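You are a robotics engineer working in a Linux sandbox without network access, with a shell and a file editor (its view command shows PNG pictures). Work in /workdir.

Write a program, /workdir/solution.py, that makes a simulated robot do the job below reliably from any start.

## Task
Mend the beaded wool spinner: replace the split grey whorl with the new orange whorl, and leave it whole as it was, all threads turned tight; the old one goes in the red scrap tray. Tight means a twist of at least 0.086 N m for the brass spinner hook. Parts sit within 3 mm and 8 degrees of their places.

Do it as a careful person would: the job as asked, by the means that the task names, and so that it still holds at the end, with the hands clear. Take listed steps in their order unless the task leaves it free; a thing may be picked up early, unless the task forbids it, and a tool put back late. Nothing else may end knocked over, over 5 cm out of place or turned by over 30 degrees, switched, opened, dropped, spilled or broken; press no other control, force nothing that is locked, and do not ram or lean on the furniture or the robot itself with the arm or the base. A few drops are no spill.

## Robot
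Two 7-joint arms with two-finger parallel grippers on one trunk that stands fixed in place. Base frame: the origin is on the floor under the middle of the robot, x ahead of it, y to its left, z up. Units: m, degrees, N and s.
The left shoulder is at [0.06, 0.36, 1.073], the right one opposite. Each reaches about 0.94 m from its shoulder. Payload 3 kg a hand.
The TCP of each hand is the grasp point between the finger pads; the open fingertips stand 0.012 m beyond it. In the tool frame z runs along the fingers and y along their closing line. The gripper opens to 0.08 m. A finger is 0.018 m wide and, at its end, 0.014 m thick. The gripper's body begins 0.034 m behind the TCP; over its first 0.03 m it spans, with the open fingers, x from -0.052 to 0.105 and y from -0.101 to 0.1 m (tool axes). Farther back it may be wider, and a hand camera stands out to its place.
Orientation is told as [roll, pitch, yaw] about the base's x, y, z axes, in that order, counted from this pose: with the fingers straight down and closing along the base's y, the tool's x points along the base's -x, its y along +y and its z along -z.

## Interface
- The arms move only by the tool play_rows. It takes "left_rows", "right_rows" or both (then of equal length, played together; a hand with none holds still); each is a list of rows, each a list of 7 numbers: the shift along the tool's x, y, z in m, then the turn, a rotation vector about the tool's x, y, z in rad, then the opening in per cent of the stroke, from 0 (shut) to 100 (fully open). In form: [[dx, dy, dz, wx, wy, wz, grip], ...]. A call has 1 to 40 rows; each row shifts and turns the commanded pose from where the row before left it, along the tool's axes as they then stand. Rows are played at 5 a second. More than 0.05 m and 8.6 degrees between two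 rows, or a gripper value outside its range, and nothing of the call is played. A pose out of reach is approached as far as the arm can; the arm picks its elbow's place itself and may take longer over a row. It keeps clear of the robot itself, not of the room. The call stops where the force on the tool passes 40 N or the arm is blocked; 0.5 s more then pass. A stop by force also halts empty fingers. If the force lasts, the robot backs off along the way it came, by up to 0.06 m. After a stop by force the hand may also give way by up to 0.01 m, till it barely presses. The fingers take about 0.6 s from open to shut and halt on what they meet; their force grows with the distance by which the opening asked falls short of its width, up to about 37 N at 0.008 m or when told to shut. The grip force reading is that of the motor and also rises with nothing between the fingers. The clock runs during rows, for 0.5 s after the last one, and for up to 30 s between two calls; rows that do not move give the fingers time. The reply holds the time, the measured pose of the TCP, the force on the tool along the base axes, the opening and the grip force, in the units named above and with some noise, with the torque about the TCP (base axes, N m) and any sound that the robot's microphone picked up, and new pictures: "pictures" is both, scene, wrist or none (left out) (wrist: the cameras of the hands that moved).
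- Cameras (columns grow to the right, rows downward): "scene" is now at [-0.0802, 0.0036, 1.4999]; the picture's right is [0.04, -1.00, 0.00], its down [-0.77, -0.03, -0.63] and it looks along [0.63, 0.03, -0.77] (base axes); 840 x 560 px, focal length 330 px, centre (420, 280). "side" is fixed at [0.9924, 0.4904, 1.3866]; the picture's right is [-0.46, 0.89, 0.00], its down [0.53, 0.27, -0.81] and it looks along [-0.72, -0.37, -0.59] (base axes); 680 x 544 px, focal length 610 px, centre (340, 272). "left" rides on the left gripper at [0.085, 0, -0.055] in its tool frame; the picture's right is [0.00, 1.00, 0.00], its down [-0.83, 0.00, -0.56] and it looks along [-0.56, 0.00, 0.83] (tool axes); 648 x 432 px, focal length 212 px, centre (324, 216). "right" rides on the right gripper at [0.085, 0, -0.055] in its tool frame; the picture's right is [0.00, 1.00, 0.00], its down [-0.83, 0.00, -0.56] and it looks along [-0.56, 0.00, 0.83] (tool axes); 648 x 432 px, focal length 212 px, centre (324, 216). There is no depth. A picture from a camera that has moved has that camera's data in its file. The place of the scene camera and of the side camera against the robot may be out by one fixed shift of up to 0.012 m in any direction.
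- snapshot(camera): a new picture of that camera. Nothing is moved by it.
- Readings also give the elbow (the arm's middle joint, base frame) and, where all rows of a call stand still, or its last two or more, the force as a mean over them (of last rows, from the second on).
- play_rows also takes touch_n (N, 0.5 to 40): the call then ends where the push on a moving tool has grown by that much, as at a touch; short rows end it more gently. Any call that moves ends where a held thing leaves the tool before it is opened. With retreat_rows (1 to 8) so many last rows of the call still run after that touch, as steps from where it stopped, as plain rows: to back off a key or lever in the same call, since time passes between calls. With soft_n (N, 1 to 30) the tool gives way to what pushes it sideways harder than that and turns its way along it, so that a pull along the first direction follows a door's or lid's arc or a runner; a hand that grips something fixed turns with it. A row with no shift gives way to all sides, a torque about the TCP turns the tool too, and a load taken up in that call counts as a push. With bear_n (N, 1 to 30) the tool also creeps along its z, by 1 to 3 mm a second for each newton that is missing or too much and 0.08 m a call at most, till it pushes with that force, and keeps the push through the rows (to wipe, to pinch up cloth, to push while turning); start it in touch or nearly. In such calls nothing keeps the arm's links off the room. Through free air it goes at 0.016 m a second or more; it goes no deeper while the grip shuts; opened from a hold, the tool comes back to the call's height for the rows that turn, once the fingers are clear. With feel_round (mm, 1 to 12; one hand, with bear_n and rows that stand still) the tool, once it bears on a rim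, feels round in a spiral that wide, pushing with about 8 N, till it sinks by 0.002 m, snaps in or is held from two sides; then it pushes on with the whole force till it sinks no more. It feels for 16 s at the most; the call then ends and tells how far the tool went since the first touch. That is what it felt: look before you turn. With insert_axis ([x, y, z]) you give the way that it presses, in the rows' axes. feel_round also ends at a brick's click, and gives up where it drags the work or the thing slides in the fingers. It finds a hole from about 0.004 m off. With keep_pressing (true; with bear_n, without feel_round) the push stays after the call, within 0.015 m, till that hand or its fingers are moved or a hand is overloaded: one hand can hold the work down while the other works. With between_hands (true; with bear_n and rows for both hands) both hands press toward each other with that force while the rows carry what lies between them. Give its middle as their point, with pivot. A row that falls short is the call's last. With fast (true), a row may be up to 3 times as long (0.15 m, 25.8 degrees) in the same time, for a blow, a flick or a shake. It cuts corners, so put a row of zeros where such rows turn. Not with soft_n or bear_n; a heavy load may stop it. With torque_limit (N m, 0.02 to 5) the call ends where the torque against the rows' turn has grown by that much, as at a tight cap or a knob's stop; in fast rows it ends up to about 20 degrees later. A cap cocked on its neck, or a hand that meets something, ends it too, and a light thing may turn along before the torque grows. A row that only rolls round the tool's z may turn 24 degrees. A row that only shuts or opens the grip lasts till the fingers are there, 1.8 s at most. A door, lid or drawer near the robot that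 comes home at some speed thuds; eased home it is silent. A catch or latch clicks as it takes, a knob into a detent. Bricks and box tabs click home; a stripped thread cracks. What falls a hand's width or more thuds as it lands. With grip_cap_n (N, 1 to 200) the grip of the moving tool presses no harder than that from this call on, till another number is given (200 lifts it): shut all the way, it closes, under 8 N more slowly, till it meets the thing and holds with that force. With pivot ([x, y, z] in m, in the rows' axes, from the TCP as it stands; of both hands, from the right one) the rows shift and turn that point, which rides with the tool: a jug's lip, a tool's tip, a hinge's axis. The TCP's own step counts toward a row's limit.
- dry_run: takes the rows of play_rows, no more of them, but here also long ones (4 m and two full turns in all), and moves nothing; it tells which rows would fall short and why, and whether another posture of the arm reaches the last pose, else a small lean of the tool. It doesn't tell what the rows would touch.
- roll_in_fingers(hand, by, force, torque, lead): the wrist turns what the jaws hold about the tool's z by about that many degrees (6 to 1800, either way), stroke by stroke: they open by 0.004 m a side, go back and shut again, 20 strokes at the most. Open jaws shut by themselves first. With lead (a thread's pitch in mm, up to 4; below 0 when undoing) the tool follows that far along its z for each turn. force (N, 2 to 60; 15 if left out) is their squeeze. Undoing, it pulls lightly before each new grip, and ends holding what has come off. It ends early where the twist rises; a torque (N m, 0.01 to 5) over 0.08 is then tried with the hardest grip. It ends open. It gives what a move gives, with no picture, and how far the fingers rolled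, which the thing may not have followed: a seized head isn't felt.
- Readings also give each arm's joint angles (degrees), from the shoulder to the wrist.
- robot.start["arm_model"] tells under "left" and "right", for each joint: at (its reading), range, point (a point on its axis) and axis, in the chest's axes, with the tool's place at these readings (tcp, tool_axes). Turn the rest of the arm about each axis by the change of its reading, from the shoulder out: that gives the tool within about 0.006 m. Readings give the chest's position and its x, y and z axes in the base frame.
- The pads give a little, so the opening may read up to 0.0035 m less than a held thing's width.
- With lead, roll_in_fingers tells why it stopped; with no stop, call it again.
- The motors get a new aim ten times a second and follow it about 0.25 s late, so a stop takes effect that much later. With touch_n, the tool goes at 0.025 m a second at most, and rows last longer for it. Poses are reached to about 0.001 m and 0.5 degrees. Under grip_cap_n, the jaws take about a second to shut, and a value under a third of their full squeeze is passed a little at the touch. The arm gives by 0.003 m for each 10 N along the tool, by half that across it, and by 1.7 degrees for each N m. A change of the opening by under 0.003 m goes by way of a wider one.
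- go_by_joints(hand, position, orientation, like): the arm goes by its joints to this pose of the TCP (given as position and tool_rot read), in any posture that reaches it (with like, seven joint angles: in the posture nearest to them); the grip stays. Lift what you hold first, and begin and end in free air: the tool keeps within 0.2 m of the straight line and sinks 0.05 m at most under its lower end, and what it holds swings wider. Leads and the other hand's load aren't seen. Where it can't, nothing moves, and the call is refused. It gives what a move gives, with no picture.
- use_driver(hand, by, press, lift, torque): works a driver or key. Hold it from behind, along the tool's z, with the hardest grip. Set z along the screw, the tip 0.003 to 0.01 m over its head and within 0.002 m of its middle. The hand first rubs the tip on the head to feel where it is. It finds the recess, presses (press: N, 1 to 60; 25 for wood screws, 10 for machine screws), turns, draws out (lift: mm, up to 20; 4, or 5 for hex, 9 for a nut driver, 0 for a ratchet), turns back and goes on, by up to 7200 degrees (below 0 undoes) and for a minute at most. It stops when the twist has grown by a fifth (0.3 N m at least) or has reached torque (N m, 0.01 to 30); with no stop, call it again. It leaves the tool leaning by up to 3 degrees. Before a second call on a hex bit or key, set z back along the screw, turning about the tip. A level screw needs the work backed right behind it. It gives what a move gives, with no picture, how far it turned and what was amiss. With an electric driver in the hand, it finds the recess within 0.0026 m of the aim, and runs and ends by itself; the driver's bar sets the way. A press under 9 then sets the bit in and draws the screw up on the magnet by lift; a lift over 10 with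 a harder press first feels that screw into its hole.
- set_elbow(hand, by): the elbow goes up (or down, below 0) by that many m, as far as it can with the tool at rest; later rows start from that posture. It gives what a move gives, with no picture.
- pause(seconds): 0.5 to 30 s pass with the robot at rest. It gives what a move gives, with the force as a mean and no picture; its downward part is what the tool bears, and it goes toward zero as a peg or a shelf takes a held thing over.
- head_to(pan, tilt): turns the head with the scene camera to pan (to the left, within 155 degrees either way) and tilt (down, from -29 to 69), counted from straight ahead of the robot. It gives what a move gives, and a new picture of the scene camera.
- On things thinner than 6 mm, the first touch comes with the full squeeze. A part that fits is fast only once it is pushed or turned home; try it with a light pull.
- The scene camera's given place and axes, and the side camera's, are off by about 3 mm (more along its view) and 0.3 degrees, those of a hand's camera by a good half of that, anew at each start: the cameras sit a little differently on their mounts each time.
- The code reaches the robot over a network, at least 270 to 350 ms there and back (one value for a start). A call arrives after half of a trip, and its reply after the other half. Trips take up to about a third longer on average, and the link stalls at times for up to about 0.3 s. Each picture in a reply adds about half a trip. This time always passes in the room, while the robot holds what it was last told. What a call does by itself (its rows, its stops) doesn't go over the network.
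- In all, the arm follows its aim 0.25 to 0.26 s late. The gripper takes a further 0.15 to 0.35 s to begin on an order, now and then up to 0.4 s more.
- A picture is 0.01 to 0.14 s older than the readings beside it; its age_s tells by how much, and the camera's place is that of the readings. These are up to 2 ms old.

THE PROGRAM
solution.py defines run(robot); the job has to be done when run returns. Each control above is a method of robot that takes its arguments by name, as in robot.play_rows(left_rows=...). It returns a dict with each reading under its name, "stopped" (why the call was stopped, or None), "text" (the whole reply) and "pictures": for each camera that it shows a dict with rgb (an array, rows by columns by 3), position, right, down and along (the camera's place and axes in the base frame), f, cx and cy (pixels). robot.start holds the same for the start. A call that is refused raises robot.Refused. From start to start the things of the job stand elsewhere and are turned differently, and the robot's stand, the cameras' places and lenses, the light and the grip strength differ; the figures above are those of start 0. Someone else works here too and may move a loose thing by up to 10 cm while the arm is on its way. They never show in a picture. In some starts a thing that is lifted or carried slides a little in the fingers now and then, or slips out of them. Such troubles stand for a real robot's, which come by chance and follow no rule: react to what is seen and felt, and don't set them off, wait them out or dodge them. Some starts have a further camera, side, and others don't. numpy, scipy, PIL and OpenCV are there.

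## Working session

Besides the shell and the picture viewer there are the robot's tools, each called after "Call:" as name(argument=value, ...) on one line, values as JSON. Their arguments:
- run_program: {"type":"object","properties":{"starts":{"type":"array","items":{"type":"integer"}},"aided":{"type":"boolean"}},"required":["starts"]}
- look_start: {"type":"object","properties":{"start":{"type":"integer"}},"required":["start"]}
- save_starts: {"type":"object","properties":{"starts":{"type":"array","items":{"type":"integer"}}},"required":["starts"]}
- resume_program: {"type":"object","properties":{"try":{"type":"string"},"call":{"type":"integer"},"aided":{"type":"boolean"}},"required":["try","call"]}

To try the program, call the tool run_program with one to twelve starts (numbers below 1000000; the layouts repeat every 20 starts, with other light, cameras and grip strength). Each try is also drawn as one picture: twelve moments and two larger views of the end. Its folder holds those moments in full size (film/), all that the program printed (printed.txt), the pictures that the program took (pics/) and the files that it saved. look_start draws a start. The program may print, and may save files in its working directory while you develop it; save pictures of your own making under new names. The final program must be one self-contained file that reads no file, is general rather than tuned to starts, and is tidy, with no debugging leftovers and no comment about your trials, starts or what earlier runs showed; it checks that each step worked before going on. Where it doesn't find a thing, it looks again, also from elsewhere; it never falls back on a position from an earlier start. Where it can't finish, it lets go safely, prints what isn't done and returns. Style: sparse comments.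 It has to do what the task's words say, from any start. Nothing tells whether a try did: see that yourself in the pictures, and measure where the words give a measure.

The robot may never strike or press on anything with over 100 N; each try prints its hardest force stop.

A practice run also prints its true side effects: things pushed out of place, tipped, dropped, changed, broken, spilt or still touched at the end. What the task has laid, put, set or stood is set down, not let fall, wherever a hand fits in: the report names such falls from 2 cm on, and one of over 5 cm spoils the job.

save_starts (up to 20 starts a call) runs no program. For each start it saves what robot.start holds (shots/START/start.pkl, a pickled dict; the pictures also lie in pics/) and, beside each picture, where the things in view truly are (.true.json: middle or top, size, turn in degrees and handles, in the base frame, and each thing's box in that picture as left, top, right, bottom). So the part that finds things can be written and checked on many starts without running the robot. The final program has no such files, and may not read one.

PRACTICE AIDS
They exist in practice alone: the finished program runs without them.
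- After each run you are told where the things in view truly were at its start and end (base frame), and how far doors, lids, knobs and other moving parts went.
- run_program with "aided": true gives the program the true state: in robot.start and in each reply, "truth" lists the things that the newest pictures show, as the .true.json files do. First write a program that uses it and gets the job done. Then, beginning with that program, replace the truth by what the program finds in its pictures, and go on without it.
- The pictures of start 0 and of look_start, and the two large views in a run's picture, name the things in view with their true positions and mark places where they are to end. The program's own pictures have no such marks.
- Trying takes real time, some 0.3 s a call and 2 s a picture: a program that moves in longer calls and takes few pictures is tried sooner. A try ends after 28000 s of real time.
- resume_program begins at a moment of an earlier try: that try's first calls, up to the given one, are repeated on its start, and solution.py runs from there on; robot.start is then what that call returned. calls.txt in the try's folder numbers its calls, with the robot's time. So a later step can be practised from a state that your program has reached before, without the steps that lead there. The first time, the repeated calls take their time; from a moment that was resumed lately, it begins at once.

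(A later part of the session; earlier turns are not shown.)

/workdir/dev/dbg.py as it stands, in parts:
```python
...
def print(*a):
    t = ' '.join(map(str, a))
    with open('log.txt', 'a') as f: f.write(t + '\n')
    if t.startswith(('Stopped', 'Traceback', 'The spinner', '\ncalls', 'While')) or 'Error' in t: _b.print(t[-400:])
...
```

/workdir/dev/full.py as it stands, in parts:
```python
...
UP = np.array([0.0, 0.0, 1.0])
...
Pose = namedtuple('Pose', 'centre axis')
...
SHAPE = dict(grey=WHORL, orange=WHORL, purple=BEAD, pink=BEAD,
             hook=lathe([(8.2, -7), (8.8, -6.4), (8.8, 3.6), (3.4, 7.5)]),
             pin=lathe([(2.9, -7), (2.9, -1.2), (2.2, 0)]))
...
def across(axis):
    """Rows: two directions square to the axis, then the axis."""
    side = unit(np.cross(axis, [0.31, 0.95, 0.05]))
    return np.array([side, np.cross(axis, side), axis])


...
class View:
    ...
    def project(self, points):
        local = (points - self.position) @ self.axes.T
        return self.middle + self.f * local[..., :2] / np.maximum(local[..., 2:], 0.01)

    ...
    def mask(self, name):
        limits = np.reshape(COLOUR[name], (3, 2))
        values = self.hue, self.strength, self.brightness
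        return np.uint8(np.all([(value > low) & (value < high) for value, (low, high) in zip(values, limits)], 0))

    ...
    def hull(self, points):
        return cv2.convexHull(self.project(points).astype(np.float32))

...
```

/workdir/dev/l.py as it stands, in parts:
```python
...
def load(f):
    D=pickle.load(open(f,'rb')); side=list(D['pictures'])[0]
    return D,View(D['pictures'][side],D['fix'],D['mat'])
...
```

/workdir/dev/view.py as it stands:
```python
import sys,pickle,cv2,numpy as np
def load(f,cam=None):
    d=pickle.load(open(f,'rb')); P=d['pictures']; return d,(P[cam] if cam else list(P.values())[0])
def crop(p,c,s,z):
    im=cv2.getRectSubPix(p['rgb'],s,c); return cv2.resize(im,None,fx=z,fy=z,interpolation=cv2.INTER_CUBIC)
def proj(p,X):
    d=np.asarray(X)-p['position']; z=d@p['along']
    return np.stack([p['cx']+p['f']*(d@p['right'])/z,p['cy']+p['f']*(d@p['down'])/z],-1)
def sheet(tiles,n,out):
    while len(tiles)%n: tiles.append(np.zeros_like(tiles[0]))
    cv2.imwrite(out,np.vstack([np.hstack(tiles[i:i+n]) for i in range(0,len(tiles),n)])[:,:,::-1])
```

```bash
cd /workdir; sed -n 24,36p runs/021_start59/calls.txt | cut -c1-420; echo ...; sed -n 243,253p runs/021_start59/calls.txt | cut -c1-420; ls runs/021_start59 | head -80 | tr '\n' ' '; cat dev/l.py; cat dev/q.py
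```

```text
24 37.0 s play_rows
25 37.2 s snapshot
26 41.1 s play_rows
27 42.5 s play_rows
28 46.0 s go_by_joints
29 48.2 s play_rows
30 51.0 s play_rows
31 52.1 s play_rows
32 53.2 s play_rows
33 54.2 s play_rows
34 55.3 s play_rows
35 56.3 s play_rows
36 57.9 s play_rows
...
243 439.1 s play_rows
244 439.4 s snapshot
245 440.9 s play_rows
246 443.1 s play_rows
247 447.4 s play_rows
248 447.7 s snapshot
249 452.4 s play_rows
250 452.8 s snapshot
251 455.2 s play_rows
252 457.7 s play_rows
253 459.9 s play_rows
calls.txt film film.png log.txt pics printed.txt q0004.pkl q0006.pkl q0008.pkl q0010.pkl q0012.pkl q0014.pkl q0016.pkl q0019.pkl q0021.pkl q0023.pkl q0025.pkl q0042.pkl q0044.pkl q0053.pkl q0055.pkl q0075.pkl q0077.pkl q0104.pkl q0106.pkl q0139.pkl q0147.pkl q0154.pkl q0156.pkl q0158.pkl q0160.pkl q0167.pkl q0172.pkl q0180.pkl q0182.pkl q0184.pkl q0186.pkl q0196.pkl q0201.pkl q0209.pkl q0211.pkl q0213.pkl q0215.pkl q0221.pkl q0226.pkl q0230.pkl q0238.pkl q0240.pkl q0242.pkl q0244.pkl q0248.pkl q0250.pkl q0254.pkl q0256.pkl q0260.pkl q0262.pkl q0266.pkl q0268.pkl q0272.pkl q0274.pkl q0278.pkl q0280.pkl q0284.pkl q0286.pkl q0290.pkl q0292.pkl q0296.pkl q0298.pkl q0302.pkl q0304.pkl q0308.pkl q0310.pkl q0314.pkl q0316.pkl q0320.pkl q0322.pkl q0326.pkl q0328.pkl q0332.pkl q0334.pkl import sys,glob,pickle; sys.path.insert(0,'dev')
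from full import *
import view
COL=dict(grey=(160,160,160),purple=(160,60,255),pink=(255,150,200),hook=(255,230,0),orange=(255,130,0),tray=(255,0,0),mat=(120,70,30))
def lab(v):
    im=np.zeros(v.rgb.shape,np.uint8)
    for n,c in COL.items(): im[v.mask(n)>0]=c
    return im
def load(f):
    D=pickle.load(open(f,'rb')); side=list(D['pictures'])[0]
    return D,View(D['pictures'][side],D['fix'],D['mat'])
if __name__=='__main__':
  T=[]
  for spec in sys.argv[1:]:
    d,n=spec.split(':'); D,v=load(f'runs/{d}/q{int(n):04d}.pkl'); T+=[v.rgb.astype(np.uint8),lab(v)]
  view.sheet(T,2,'pics/v.png')
import sys,glob,pickle; sys.path.insert(0,'dev')
import view,numpy as np,cv2
def files(d,a,b): return [f for f in sorted(glob.glob(f'runs/{d}/q*.pkl')) if a<=int(f[-8:-4])<=b]
if __name__=='__main__':
    T=[]
    for spec in sys.argv[2:]:
        d,a,b=spec.split(':')
        for f in files(d,int(a),int(b)):
            D,p=view.load(f); im=p['rgb'].copy()
            if sys.argv[1]=='c': im=view.crop(p,(324.,270.),(216,216),2)
            elif sys.argv[1]=='m': im=view.crop(p,(324.,230.),(400,320),1.2)
            cv2.putText(im,f[5:-4],(4,14),0,.45,(255,255,255),1); T.append(im)
    view.sheet(T,4 if sys.argv[1] in 'cm' else 3,'pics/v.png')
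```

```bash
cd /workdir; python dev/q.py f 021_start59:242:251; python - <<'E'
import sys; sys.path.insert(0,'dev')
from l import *
np.set_printoptions(suppress=True,precision=4)
for n in (248,250):
    D,v=load(f'runs/021_start59/q{n:04d}.pkl'); r=D['readings']; print(r['left_position'],r['left_tool_rot'],r['left_gripper_width'],r['left_contact_force'])
    print([(t['name'],t['centre'],t['yaw'],t['tilt']) for t in D['truth'] if 'orange' in t['name'] or 'board' in t['name']])
E
```

```text
[0.6465, -0.1592, 0.8738] [-0.2, 0.1, -100.0] 0.0678 [0.6, -0.3, 0.9]
[('new orange whorl', [0.645, -0.164, 0.747], -82.0, 0), ('brown mending board', [0.642, 0.009, 0.766], -135.0, 0)]
[0.6436, -0.1645, 0.7852] [-0.2, 0.1, -100.0] 0.0678 [-0.1, 0.7, 0.5]
[('new orange whorl', [0.645, -0.164, 0.747], -82.0, 0), ('brown mending board', [0.642, 0.009, 0.766], -135.0, 0)]
```

View /workdir/pics/v.png

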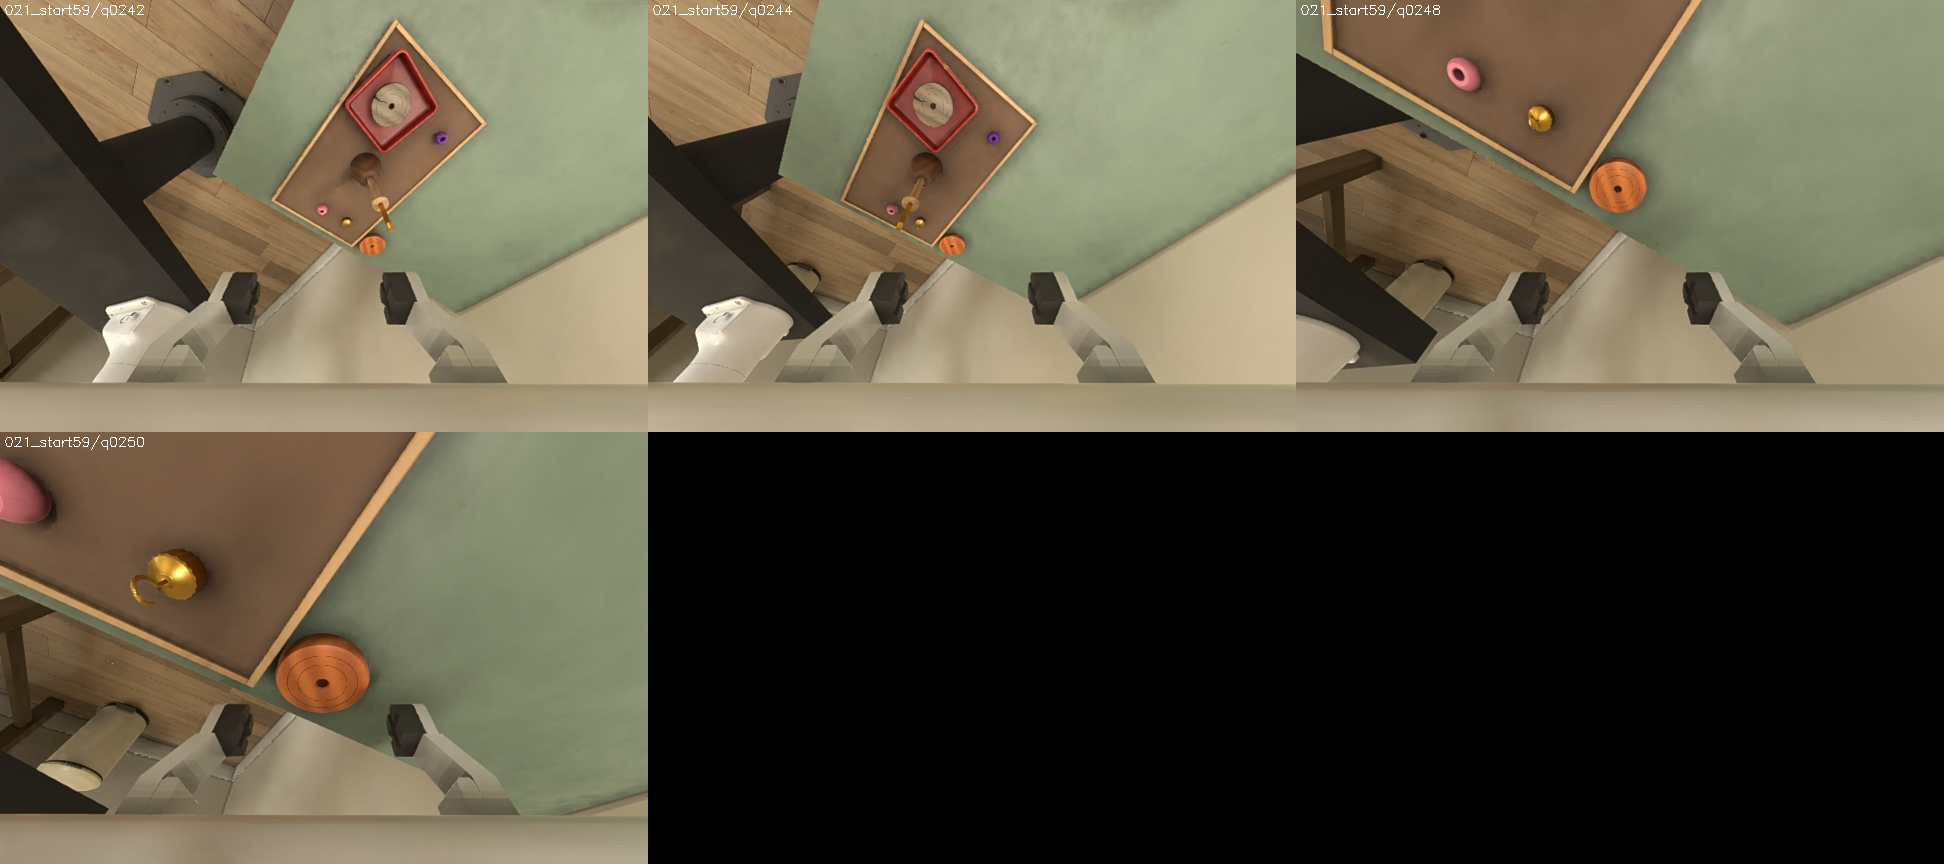

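```bash
cd /workdir; for s in 46 55; do echo "=== $s"; cut -c1-230 runs/021_start$s/log.txt | grep -v "stroke(\|survey {" | awk '/bring\(grey/{f=1} f' | head -75; done
```

```text
=== 46
#180 t324.2 > bring(grey,scrap,is_scrapped)
  #184 sight(grey) -> P([0.5674 0.0053 0.8694] [0.1 0.1]) [grey [0.567, 0.006, 0.87] y-132.0 t0] collar [0.5676 0.0048]
#184 t332.0 > draw_off(grey,P([0.5674 0.0053 0.8694] [0.1 0.1]))
  #190 note_grasp(grey,P([0.5674 0.0053 0.8694] [0.1 0.1])) -> None [grey [0.567, 0.006, 0.87] y-132.0 t0] grasp [-0.0001  0.      9.5297] lp 0.3 w 0.053
#191 t345.6 > scrap()
  #191 tray_plan() -> (-132.0000,0.3286,True) 
#209 t378.3 > bring(orange,thread_on,is_seated)
#213 t384.1 > pick_up(orange,P([0.4838 0.0099 0.7547] [0. 0.]))
  #224 note_grasp(orange,P([0.4838 0.0112 0.7602] [-8.5 -8.8])) -> None [orange [0.484, 0.012, 0.755] y-71.0 t0] grasp [3.8438 0.     8.9916] lp -11.9 w 0.0518
#225 t405.0 > thread_on()
  !! #228 in hand orange off [-2.   1.2  4.7] tilt 12 pitch -12 w 0.0518
  !! #230 in hand orange off [-3.6  0.4  5.4] tilt 12 pitch -12 w 0.0518
  #230 sight(pin,-146.9706,-11.9471) -> P([0.5675 0.0051 0.9117] [-0. -0.]) [shaft [0.567, 0.006, 0.83] y-132.0 t0] collar [0.5675 0.0052] grasp [ 4.8817  0.     12.7985]
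  #237 peck([0.5675 0.0051 0.9117],0.0070) -> -0.0025 off [-0.4 -0.1  2.5] F [0.0, 0.4, 0.2]
  #245 peck([0.5675 0.0051 0.9117],0.0070) -> -0.0024 off [-0.1  0.4  2.4] F [-0.3, -0.3, 0.6]
  #253 peck([0.5688 0.0059 0.9117],0.0070) -> -0.0022 off [0.8 0.3 2.2] F [0.5, 0.0, 0.0]
  #260 peck([0.5663 0.0042 0.9117],0.0070) -> -0.0027 off [ 0.5 -0.4  2.7] F [-1.0, 0.5, 1.4]
  #265 peck([0.5682 0.004  0.9117],0.0070) -> -0.0023 off [-0.1 -0.2  2.3] F [0.2, 0.4, 0.8]
  #270 peck([0.5669 0.0061 0.9117],0.0070) -> -0.0025 off [-0.  -0.2  2.5] F [0.4, -0.2, 0.3]
  #278 peck([0.57   0.0067 0.9117],0.0070) -> -0.0015 off [0.7 0.6 1.5] F [0.1, -1.1, -0.1]
  #286 peck([0.565  0.0034 0.9117],0.0070) -> -0.0007 off [ 0.4 -0.5  0.7] F [-0.1, -0.2, 0.5]
  !! #290 in hand orange off [-4.3  0.3  1.7] tilt 1 pitch -11 w 0.0518
  !! #292 in hand orange off [-3.   0.1  0.7] tilt 1 pitch -11 w 0.0518
  #292 sight(pin,-146.9433,-11.2616) -> P([0.5668 0.0051 0.9116] [0. 0.]) [shaft [0.567, 0.005, 0.83] y-133.0 t0] collar [0.5675 0.0054] grasp [ 4.8817  0.     12.7985]
  #299 peck([0.5668 0.0051 0.9116],0.0070) -> -0.0010 off [-0.1  0.2  1. ] F [0.2, -0.8, 0.7]
  #303 peck([0.5668 0.0051 0.9116],0.0070) -> -0.0009 off [ 0.4 -0.   0.9] F [0.0, -0.1, 0.3]
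  #307 peck([0.5681 0.0059 0.9116],0.0070) -> -0.0010 off [-0.2  0.4  1. ] F [1.0, 0.1, 0.3]
  #312 peck([0.5656 0.0043 0.9116],0.0070) -> -0.0010 off [0.3 0.8 1. ] F [-0.9, -0.5, 0.3]
  #316 peck([0.5675 0.004  0.9116],0.0070) -> -0.0009 off [ 0.8 -0.7  0.9] F [0.7, -0.3, 1.0]
  #324 peck([0.5662 0.0061 0.9116],0.0070) -> -0.0011 off [-0.1 -0.2  1.1] F [0.0, 0.4, 0.1]
  #332 peck([0.5694 0.0067 0.9116],0.0070) -> 0.0081 off [-0.5  0.4 -8.1] F [0.8, 0.3, 0.2]
  #340 sight(orange) -> P([0.5668 0.0045 0.8698] [0.2 0.1]) [orange [0.566, 0.005, 0.87] y-68.0 t0] collar [0.5676 0.005 ]
#340 t550.7 > bring(purple,thread_on,is_seated)
#344 t554.6 > pick_up(purple,P([0.5966 0.1284 0.7547] [0. 0.]))
  #359 note_grasp(purple,P([0.5964 0.1289 0.7562] [-0. -0.])) -> None [purple [0.597, 0.129, 0.755] y137.0 t0] grasp [0.136  0.     7.1935] lp -0.3 w 0.0176
#360 t579.2 > thread_on()
  !! #363 in hand purple off [-0.4  0.2  1.9] tilt 0 pitch -0 w 0.0176
  !! #365 in hand purple off [0.2 0.1 1.5] tilt 0 pitch -0 w 0.0176
  #365 sight(pin,-76.9549,-0.3025) -> P([0.5681 0.005  0.9118] [ 0. -0.]) [shaft [0.567, 0.006, 0.83] y-132.0 t0] collar [0.5676 0.0054] grasp [-2.7506  0.      9.9048]
  #372 peck([0.5681 0.005  0.9118],0.0070) -> 0.0076 off [-0.2  0.3 -7.6] F [-0.3, -0.1, 0.1]
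  #380 sight(purple) -> P([0.567  0.0057 0.8841] [0. 0.]) [purple [0.566, 0.006, 0.884] y140.0 t0] collar [0.5676 0.0052]
#380 t614.9 > bring(pink,thread_on,is_seated)
#384 t618.9 > pick_up(pink,P([ 0.4956 -0.0759  0.7547] [0. 0.]))
  !! #390 hook moved [ 0.529 -0.095  0.763] -> [ 0.584 -0.071  0.763] tilt 0
  #399 note_grasp(pink,P([ 0.4956 -0.0747  0.7555] [-0. -0.])) -> None [pink [0.496, -0.075, 0.755] y-173.0 t0] grasp [0.7412 0.     7.1428] lp 0.3 w 0.0172
#400 t643.0 > thread_on()
  #405 sight(pin,-96.9407,0.2984) -> P([0.5672 0.0048 0.9119] [-0. -0.]) [shaft [0.567, 0.006, 0.83] y-132.0 t0] collar [0.5669 0.005 ] grasp [0.7412 0.     7.1428]
  #409 peck([0.5672 0.0048 0.9119],0.0070) -> 0.0085 off [ 0.2  0.2 -8.5] F [0.2, 0.7, -0.2]
  #417 sight(pink) -> P([0.5684 0.0043 0.8984] [0. 0.]) [pink [0.568, 0.005, 0.898] y-170.0 t0] collar [0.5673 0.0052]
#417 t674.4 > bring(hook,screw_on,is_seated)
#421 t678.4 > pick_up(hook,P([ 0.5841 -0.0728  0.7547] [0. 0.]))
  #436 note_grasp(hook,P([ 0.5851 -0.0728  0.756 ] [ 0. -0.])) -> None [hook [0.584, -0.071, 0.763] y87.0 t0] grasp [0.6112 0.     6.1196] lp -11.9 w 0.0173
#437 t704.8 > screw_on()
  #444 steady() -> None p [0.5671 0.0046 0.8292] w 0.0081 F [-1.0, 0.1, 0.1]
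  !! #446 in hand hook off [-1.8  0.1  1.5] tilt 0 pitch -12 w 0.0173
  !! #448 in hand hook off [-1.9 -0.4  1.2] tilt 0 pitch -12 w 0.0173
  #448 sight(pin,67.0386,-11.8904) -> P([0.5684 0.0045 0.9115] [0. 0.]) [shaft [0.568, 0.006, 0.83] y-132.0 t0] collar [0.5673 0.0052] grasp [0.6112 0.     6.1196]
  #451 peck([0.5684 0.0045 0.9115],0.0050) -> -0.0005 off [-0.1  0.2  0.5] F [-1.1, 1.2, 0.7]
Could not screw on the hook: row 1 steps farther than a row can; nothing moved. Trying again.
Stopped: it is no longer in the fingers. Not done: screw on the hook; tighten the hook; stand the spinner upright; see that the grey whorl lies in the tray.

calls 458 pics 80 sim 754.7 real 776
=== 55
```

```bash
cd /workdir; for s in 55; do echo "=== $s"; cut -c1-210 runs/021_start$s/log.txt | grep -v "stroke(" | awk '/park\(\)/{f=1} f' | head -60; done; python dev/q.py m 021_start46:214:231
```

```text
=== 55
#124 t225.3 > park()
  #129 survey {'orange': [0.447, 0.04]} tray ([0.6486 0.1072 0.7585],51) spots 42 seen ['orange']
  #137 survey {'orange': [0.448, 0.039]} tray ([0.6462 0.1099 0.7585],48) spots 38 seen ['orange']
Could not take off the brass hook: there is no free spot for it. Trying again.
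#137 t250.6 > bring(hook,park,is_off)
#137 t250.6 > park()
  !! #140 in hand hook off [ 0.2 -0.5  2.2] tilt 0 pitch 0 w 0.0171
  !! #143 in hand hook off [ 0.4 -0.1  2. ] tilt 0 pitch 0 w 0.0171
  !! #145 in hand hook off [ 0.6 -0.2  2.4] tilt 0 pitch 0 w 0.0171
  #145 survey {'orange': [0.448, 0.038]} tray ([0.6464 0.1093 0.7585],51) spots 1 seen ['orange']
  !! #147 in hand hook off [0.8 0.1 2.3] tilt 0 pitch 0 w 0.0171
  !! #149 in hand hook off [ 0.9 -0.1  2.1] tilt 0 pitch 0 w 0.0171
  #149 survey {'orange': [0.448, 0.038]} tray ([0.6465 0.1092 0.7585],51) spots 46 seen ['orange']
Could not take off the brass hook: there is no free spot for it. Trying again.
#149 t274.0 > bring(hook,park,is_off)
#149 t274.0 > park()
  !! #152 in hand hook off [ 0.6 -0.2  2. ] tilt 0 pitch 0 w 0.0171
  !! #155 in hand hook off [-1.8 -0.1  0.7] tilt 0 pitch 0 w 0.0171
  !! #157 in hand hook off [-1.4 -0.1  2.8] tilt 0 pitch 0 w 0.0169
  #157 survey {'orange': [0.448, 0.038]} tray ([0.6465 0.1091 0.7585],48) spots 0 seen ['orange']
  !! #159 in hand hook off [-1.9  0.3  2. ] tilt 0 pitch 0 w 0.0169
  !! #161 in hand hook off [-1.4 -0.2  2.6] tilt 0 pitch 0 w 0.0169
  #161 survey {'orange': [0.448, 0.038]} tray ([0.6461 0.1095 0.7585],51) spots 1 seen ['orange']
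Could not take off the brass hook: there is no free spot for it. Trying again.
#161 t295.4 > bring(hook,park,is_off)
#161 t295.4 > park()
  !! #164 in hand hook off [-2.4  0.3  4.3] tilt 1 pitch 0 w 0.0169
  #169 survey {'orange': [0.448, 0.038]} tray ([0.6457 0.1093 0.7585],51) spots 45 seen ['orange']
  !! #172 in hand hook off [-1.  -0.6  2.2] tilt 0 pitch 0 w 0.0169
  !! #175 in hand hook off [-0.8 -0.4  2.7] tilt 0 pitch 0 w 0.0169
  !! #177 in hand hook off [-1.  -0.4  3.2] tilt 0 pitch 0 w 0.0169
  #177 survey {'orange': [0.448, 0.038]} tray ([0.6464 0.1092 0.7585],48) spots 16 seen ['orange']
Could not take off the brass hook: there is no free spot for it. Trying again.
#177 t327.3 > bring(hook,park,is_off)
#177 t327.3 > park()
  !! #179 in hand hook off [-0.8  0.2  2. ] tilt 0 pitch 0 w 0.0169
  !! #181 in hand hook off [-0.8 -0.3  1.7] tilt 0 pitch 0 w 0.0169
  #181 survey {'orange': [0.446, 0.038]} tray ([0.6458 0.1095 0.7585],51) spots 27 seen ['orange']
  !! #184 in hand hook off [-1.1  0.8  2.7] tilt 0 pitch 0 w 0.0169
  !! #187 in hand hook off [-1.6  0.3  2.3] tilt 0 pitch 0 w 0.0169
  !! #189 in hand hook off [-1.5 -0.6  3.2] tilt 0 pitch 0 w 0.0169
  #189 survey {'orange': [0.448, 0.038]} tray ([0.6462 0.1092 0.7585],51) spots 0 seen ['orange']
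Could not take off the brass hook: there is no free spot for it. Trying again.
#189 t347.4 > bring(hook,park,is_off)
#189 t347.4 > park()
  !! #191 in hand hook off [-1.5  0.4  1.7] tilt 0 pitch 0 w 0.0169
  !! #193 in hand hook off [-1.2  0.1  2.4] tilt 0 pitch 0 w 0.0169
  #193 survey {'orange': [0.448, 0.039]} tray ([0.6456 0.1097 0.7585],51) spots 26 seen ['orange']
  !! #196 in hand hook off [-0.7 -0.3  2. ] tilt 0 pitch 0 w 0.0169
  !! #197 t362.4 play_rows ['stopped in row 4 (left hand): the held thing left the tool; the commanded pose is now the measured one']
Could not take off the brass hook: it is no longer in the fingers. Trying again.
#198 t363.9 > bring(hook,park,is_off)
  #203 survey {'orange': [0.448, 0.038], 'hook': [0.503, 0.061]} tray ([0.6456 0.1096 0.7585],51) spots 24 seen ['orange', 'hook']
#203 t369.5 > bring(pink,park,is_off)
  #207 sight(pink) -> P([0.5662 0.0762 0.897 ] [ 0. -0.]) [pink [0.567, 0.076, 0.898] y-126.0 t0] collar [0.5667 0.0772]
#207 t376.9 > draw_off(pink,P([0.5662 0.0762 0.897 ] [ 0. -0.]))
  #217 note_grasp(pink,P([0.5662 0.0762 0.897 ] [ 0. -0.])) -> None [pink [0.566, 0.075, 0.898] y-126.0 t0] grasp [-1.434  -0.      6.8694] lp 0.1 w 0.0176
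#218 t393.0 > park()
  !! #227 in hand pink off [ 0.1 -0.1 -2.7] tilt 15 pitch 0 w 0.0172
  #227 survey {'orange': [0.448, 0.038], 'hook': [0.503, 0.06]} tray ([0.6463 0.1092 0.7585],51) spots 26 seen ['orange', 'hook']
```

View /workdir/pics/v.png

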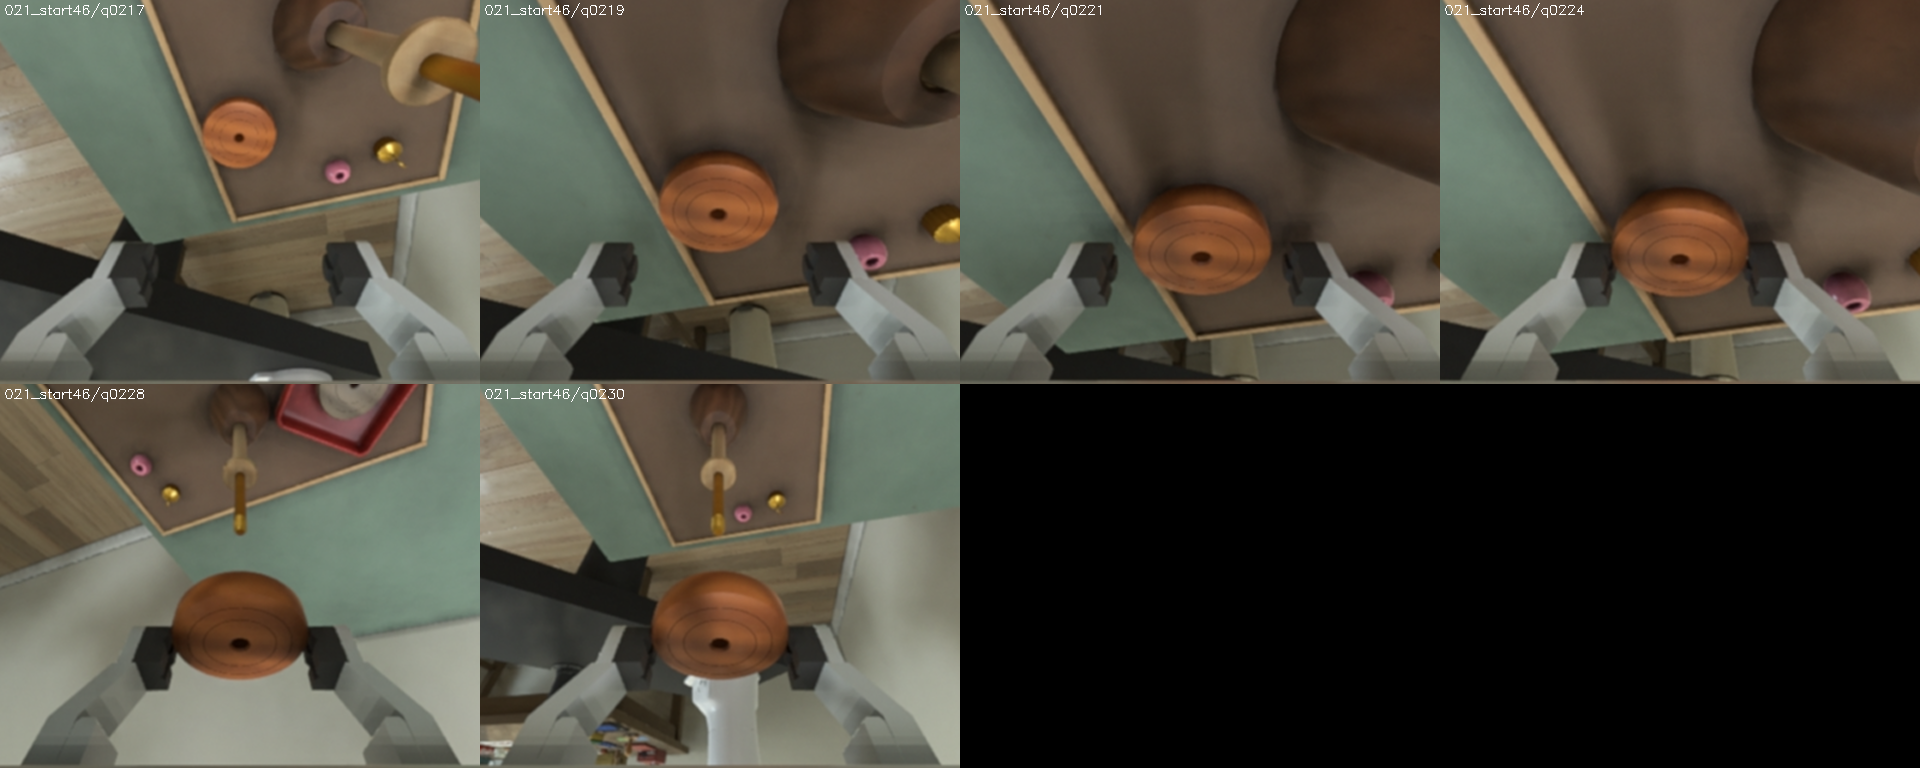

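```bash
cd /workdir; for s in 43 48 49 50 51 57 64 65 74; do echo "== $s"; grep -h "orange" runs/021_start$s/log.txt | grep "note_grasp\|in hand\|sight(or" | cut -c1-200; grep -h "Could not" runs/021_start$s/log.txt | cut -c1-150;  done; for s in 018_start21 018_start22 018_start27 020_start40 020_start52 020_start58; do grep -h "note_grasp(orange" runs/$s/log.txt | cut -c1-200; done; cat dev/view.py
```

```text
== 43
  #230 note_grasp(orange,P([ 0.5062 -0.0243  0.7555] [0.1 3.7])) -> None [orange [0.505, -0.026, 0.755] y162.0 t0] grasp [-2.4103  0.      9.1732] lp -9.2 w 0.052
  !! #234 in hand orange off [ 3.5  0.4 -0. ] tilt 3 pitch -9 w 0.052
  !! #236 in hand orange off [ 4.  -0.4  0.1] tilt 3 pitch -9 w 0.052
  #247 sight(orange) -> P([0.5639 0.0082 0.8696] [-0.2  0.1]) [orange [0.564, 0.008, 0.87] y164.0 t2] collar [0.5656 0.0054]
== 48
  #365 note_grasp(orange,P([ 0.5481 -0.0054  0.7549] [-2.4  0.9])) -> None [orange [0.547, -0.005, 0.755] y150.0 t0] grasp [0.4096 0.     8.9703] lp -3.1 w 0.053
  !! #369 in hand orange off [0.2 0.4 0.6] tilt 3 pitch -3 w 0.053
  !! #371 in hand orange off [ 0.2 -0.4  0.1] tilt 3 pitch -3 w 0.053
  #386 sight(orange) -> P([ 0.6009 -0.0293  0.8703] [ 0. -0.]) [orange [0.601, -0.03, 0.87] y152.0 t1] collar [ 0.602  -0.0302]
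Could not lay the grey whorl in the tray: it is no longer where it was seen. Trying again.
Could not lay the grey whorl in the tray: the hand was stopped (stopped in row 1 (left hand): the force on the tool changed by as much as was asked; t
Could not lay the grey whorl in the tray: it is no longer where it was seen. Trying again.
Could not lay the grey whorl in the tray: it is no longer where it was seen. Trying again.
Could not lay the grey whorl in the tray: it is no longer where it was seen. Trying again.
Could not see that the grey whorl lies in the tray: it is no longer where it was seen. Trying again.
Could not see that the grey whorl lies in the tray: it is no longer where it was seen. Trying again.
Could not see that the grey whorl lies in the tray: it is no longer where it was seen. Trying again.
== 49
  #231 note_grasp(orange,P([ 0.6235 -0.0995  0.7558] [ 1.4 -1.1])) -> None [orange [0.622, -0.099, 0.755] y-88.0 t0] grasp [-0.208  -0.      8.6312] lp -4.3 w 0.0531
  !! #235 in hand orange off [-1.5  0.3  1.6] tilt 2 pitch -4 w 0.0531
  !! #237 in hand orange off [-1.5 -0.2  0.3] tilt 2 pitch -4 w 0.0531
  #286 sight(orange) -> P([ 0.5998 -0.0305  0.8695] [-0.3  0.2]) [orange [0.6, -0.03, 0.87] y-85.0 t2] collar [ 0.603  -0.0296]
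Could not screw on the hook: it is no longer where it was seen. Trying again.
== 50
  #254 note_grasp(orange,P([0.5926 0.0125 0.7551] [-0.6 -0.5])) -> None [orange [0.593, 0.013, 0.755] y-175.0 t0] grasp [0.4008 0.     8.73  ] lp 0.8 w 0.0521
  #272 sight(orange) -> P([0.602  0.1113 0.8695] [0.  0.1]) [orange [0.602, 0.111, 0.87] y-171.0 t0] collar [0.6018 0.111 ]
Could not take off the brass hook: the steadying hand missed the shaft. Trying again.
== 51
  #275 note_grasp(orange,P([0.6176 0.0505 0.756 ] [-1.7  2.6])) -> None [orange [0.619, 0.049, 0.755] y36.0 t0] grasp [ 0.0611 -0.      9.0269] lp -15.0 w 0.052
  !! #279 in hand orange off [1.1 0.4 0.6] tilt 3 pitch -15 w 0.052
  !! #281 in hand orange off [ 1.7 -0.3 -0.1] tilt 3 pitch -15 w 0.052
  #292 sight(orange) -> P([0.6029 0.1112 0.8694] [-0.   0.2]) [orange [0.602, 0.111, 0.87] y39.0 t0] collar [0.6033 0.1106]
Could not lay the grey whorl in the tray: it is no longer in the fingers. Trying again.
Could not put on the new orange whorl: it is no longer where it was seen. Trying again.
Could not put on the new orange whorl: it is no longer where it was seen. Trying again.
== 57
  #254 note_grasp(orange,P([0.5483 0.0222 0.7536] [-11.9  -1.3])) -> None [orange [0.552, 0.021, 0.755] y120.0 t0] grasp [1.4338 0.     9.2416] lp -12.2 w 0.0522
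  !! #258 in hand orange off [ 2.  -0.2 -1.5] tilt 12 pitch -12 w 0.0522
  !! #260 in hand orange off [ 2.   0.2 -1.5] tilt 12 pitch -12 w 0.0522
  !! #317 in hand orange off [1.4 0.1 1.9] tilt 13 pitch -12 w 0.0521
  !! #319 in hand orange off [ 1.7 -0.2  1.9] tilt 12 pitch -12 w 0.0521
  #334 sight(orange) -> P([0.6411 0.0786 0.8698] [-0.1 -0. ]) [orange [0.641, 0.079, 0.87] y122.0 t0] collar [0.641  0.0791]
== 64
  #242 note_grasp(orange,P([ 0.5556 -0.0973  0.7564] [-0.7 -0.4])) -> None [orange [0.555, -0.097, 0.756] y-91.0 t3] grasp [ 0.8202 -0.      9.261 ] lp 0.0 w 0.0529
  !! #246 in hand orange off [-1.5  0.4  0.7] tilt 3 pitch 0 w 0.0529
  #259 sight(orange) -> P([0.566  0.0046 0.8697] [ 0.1 -0. ]) [orange [0.566, 0.005, 0.87] y-88.0 t0] collar [0.5666 0.0051]
== 65
  #244 note_grasp(orange,P([0.589  0.1166 0.7558] [-0.6  1.6])) -> None [orange [0.589, 0.116, 0.755] y12.0 t0] grasp [0.2151 0.     8.3562] lp 1.6 w 0.0527
  #265 sight(orange) -> P([0.6024 0.0401 0.8696] [0.2 0. ]) [orange [0.602, 0.04, 0.87] y9.0 t0] collar [0.6032 0.0407]
== 74
  #240 note_grasp(orange,P([0.5085 0.0363 0.7552] [-1.4  1. ])) -> None [orange [0.509, 0.036, 0.755] y32.0 t0] grasp [-0.1778 -0.      8.6247] lp 1.8 w 0.0527
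  !! #244 in hand orange off [ 0.2 -0.2  4.8] tilt 2 pitch 2 w 0.0523
  !! #246 in hand orange off [ 0.2 -0.3  4.7] tilt 2 pitch 2 w 0.0523
  #381 note_grasp(orange,P([ 0.6008 -0.0448  0.7595] [7.6 9.2])) -> None [orange [0.6, -0.046, 0.755] y116.0 t0] grasp [-0.4636  0.      9.0332] lp -12.4 w 0.0524
  !! #385 in hand orange off [ 1.7 -0.1  4.9] tilt 12 pitch -12 w 0.0523
  !! #387 in hand orange off [ 1.5 -0.1  4.2] tilt 12 pitch -12 w 0.0523
  #447 sight(orange) -> P([0.6018 0.0407 0.8701] [0. 0.]) [orange [0.602, 0.041, 0.87] y107.0 t0] collar [0.6016 0.0405]
Could not put on the new orange whorl: it does not go over the pin. Trying again.
  #247 note_grasp(orange,P([0.4873 0.1523 0.7551] [-2.   1.7])) -> None [orange [0.487, 0.152, 0.755] y139.0 t0] grasp [-0.3891 -0.      7.9923] lp -9.4 w 0.0526
  #248 note_grasp(orange,P([ 0.5213 -0.0981  0.7555] [-12.2   7.8])) -> None [orange [0.525, -0.099, 0.755] y40.0 t0] grasp [2.9084 0.     9.5375] lp -14.4 w 0.0523
  #240 note_grasp(orange,P([ 0.6878 -0.0319  0.7555] [-2.8  0.5])) -> None [orange [0.688, -0.032, 0.756] y82.0 t0] grasp [-1.8528 -0.      9.3741] lp -9.2 w 0.0522
import sys,pickle,cv2,numpy as np
def load(f,cam=None):
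    d=pickle.load(open(f,'rb')); P=d['pictures']; return d,(P[cam] if cam else list(P.values())[0])
def crop(p,c,s,z):
    im=cv2.getRectSubPix(p['rgb'],s,c); return cv2.resize(im,None,fx=z,fy=z,interpolation=cv2.INTER_CUBIC)
def proj(p,X):
    d=np.asarray(X)-p['position']; z=d@p['along']
    return np.stack([p['cx']+p['f']*(d@p['right'])/z,p['cy']+p['f']*(d@p['down'])/z],-1)
def sheet(tiles,n,out):
    while len(tiles)%n: tiles.append(np.zeros_like(tiles[0]))
    cv2.imwrite(out,np.vstack([np.hstack(tiles[i:i+n]) for i in range(0,len(tiles),n)])[:,:,::-1])grep: runs/018_start21/log.txt: No such file or directory
grep: runs/018_start22/log.txt: No such file or directory
grep: runs/018_start27/log.txt: No such file or directory
```

```bash
cd /workdir; cat > dev/t11.py <<'E'
import sys; sys.path.insert(0,'dev')
from l import *
KEY = dict(hook='brass spinner hook', pink='pink spinner bead', purple='purple spinner bead', grey='split grey whorl', orange='new orange whorl', tray='red scrap tray', shaft='spinner shaft', board='brown mending board')
def tr(D,name):
    for t in D['truth'] or []:
        if t['name']==KEY[name]: return t
def tile(v,c,name,poses=(),size=(200,170),z=2.4,mask=True):
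    px=v.project(c); o=px-np.array(size)/2+0.5
    out=[]
    for im in [v.rgb]+([np.dstack([v.mask(name)*255.]*3)] if mask else []):
        t=cv2.resize(cv2.getRectSubPix(np.uint8(im),size,tuple(px.tolist())),None,fx=z,fy=z,interpolation=cv2.INTER_CUBIC)
        for p,col in zip(poses,[(0,255,0),(0,200,255),(255,0,255)]):
            h=v.hull(p.centre+SHAPE[name]@across(p.axis))[:,0]
            cv2.polylines(t,[np.int32(((h-o+0.5)*z-0.5)*16)],True,col,1,cv2.LINE_AA,4)
        out.append(t)
    return out
if __name__=='__main__':
    T=[]
    for spec in sys.argv[2:]:
        d,n=spec.split(':'); D,v=load(f'runs/{d}/q{int(n):04d}.pkl'); t=tr(D,sys.argv[1]); c=np.array(t['centre'])
        T+=tile(v,c,sys.argv[1],[Pose(c,UP)])
    view.sheet(T,4,'pics/v.png')
E
python dev/t11.py orange 021_start46:224 021_start57:254 021_start74:381 021_start74:244 021_start43:230 021_start50:254
```

```text
(no output)
```

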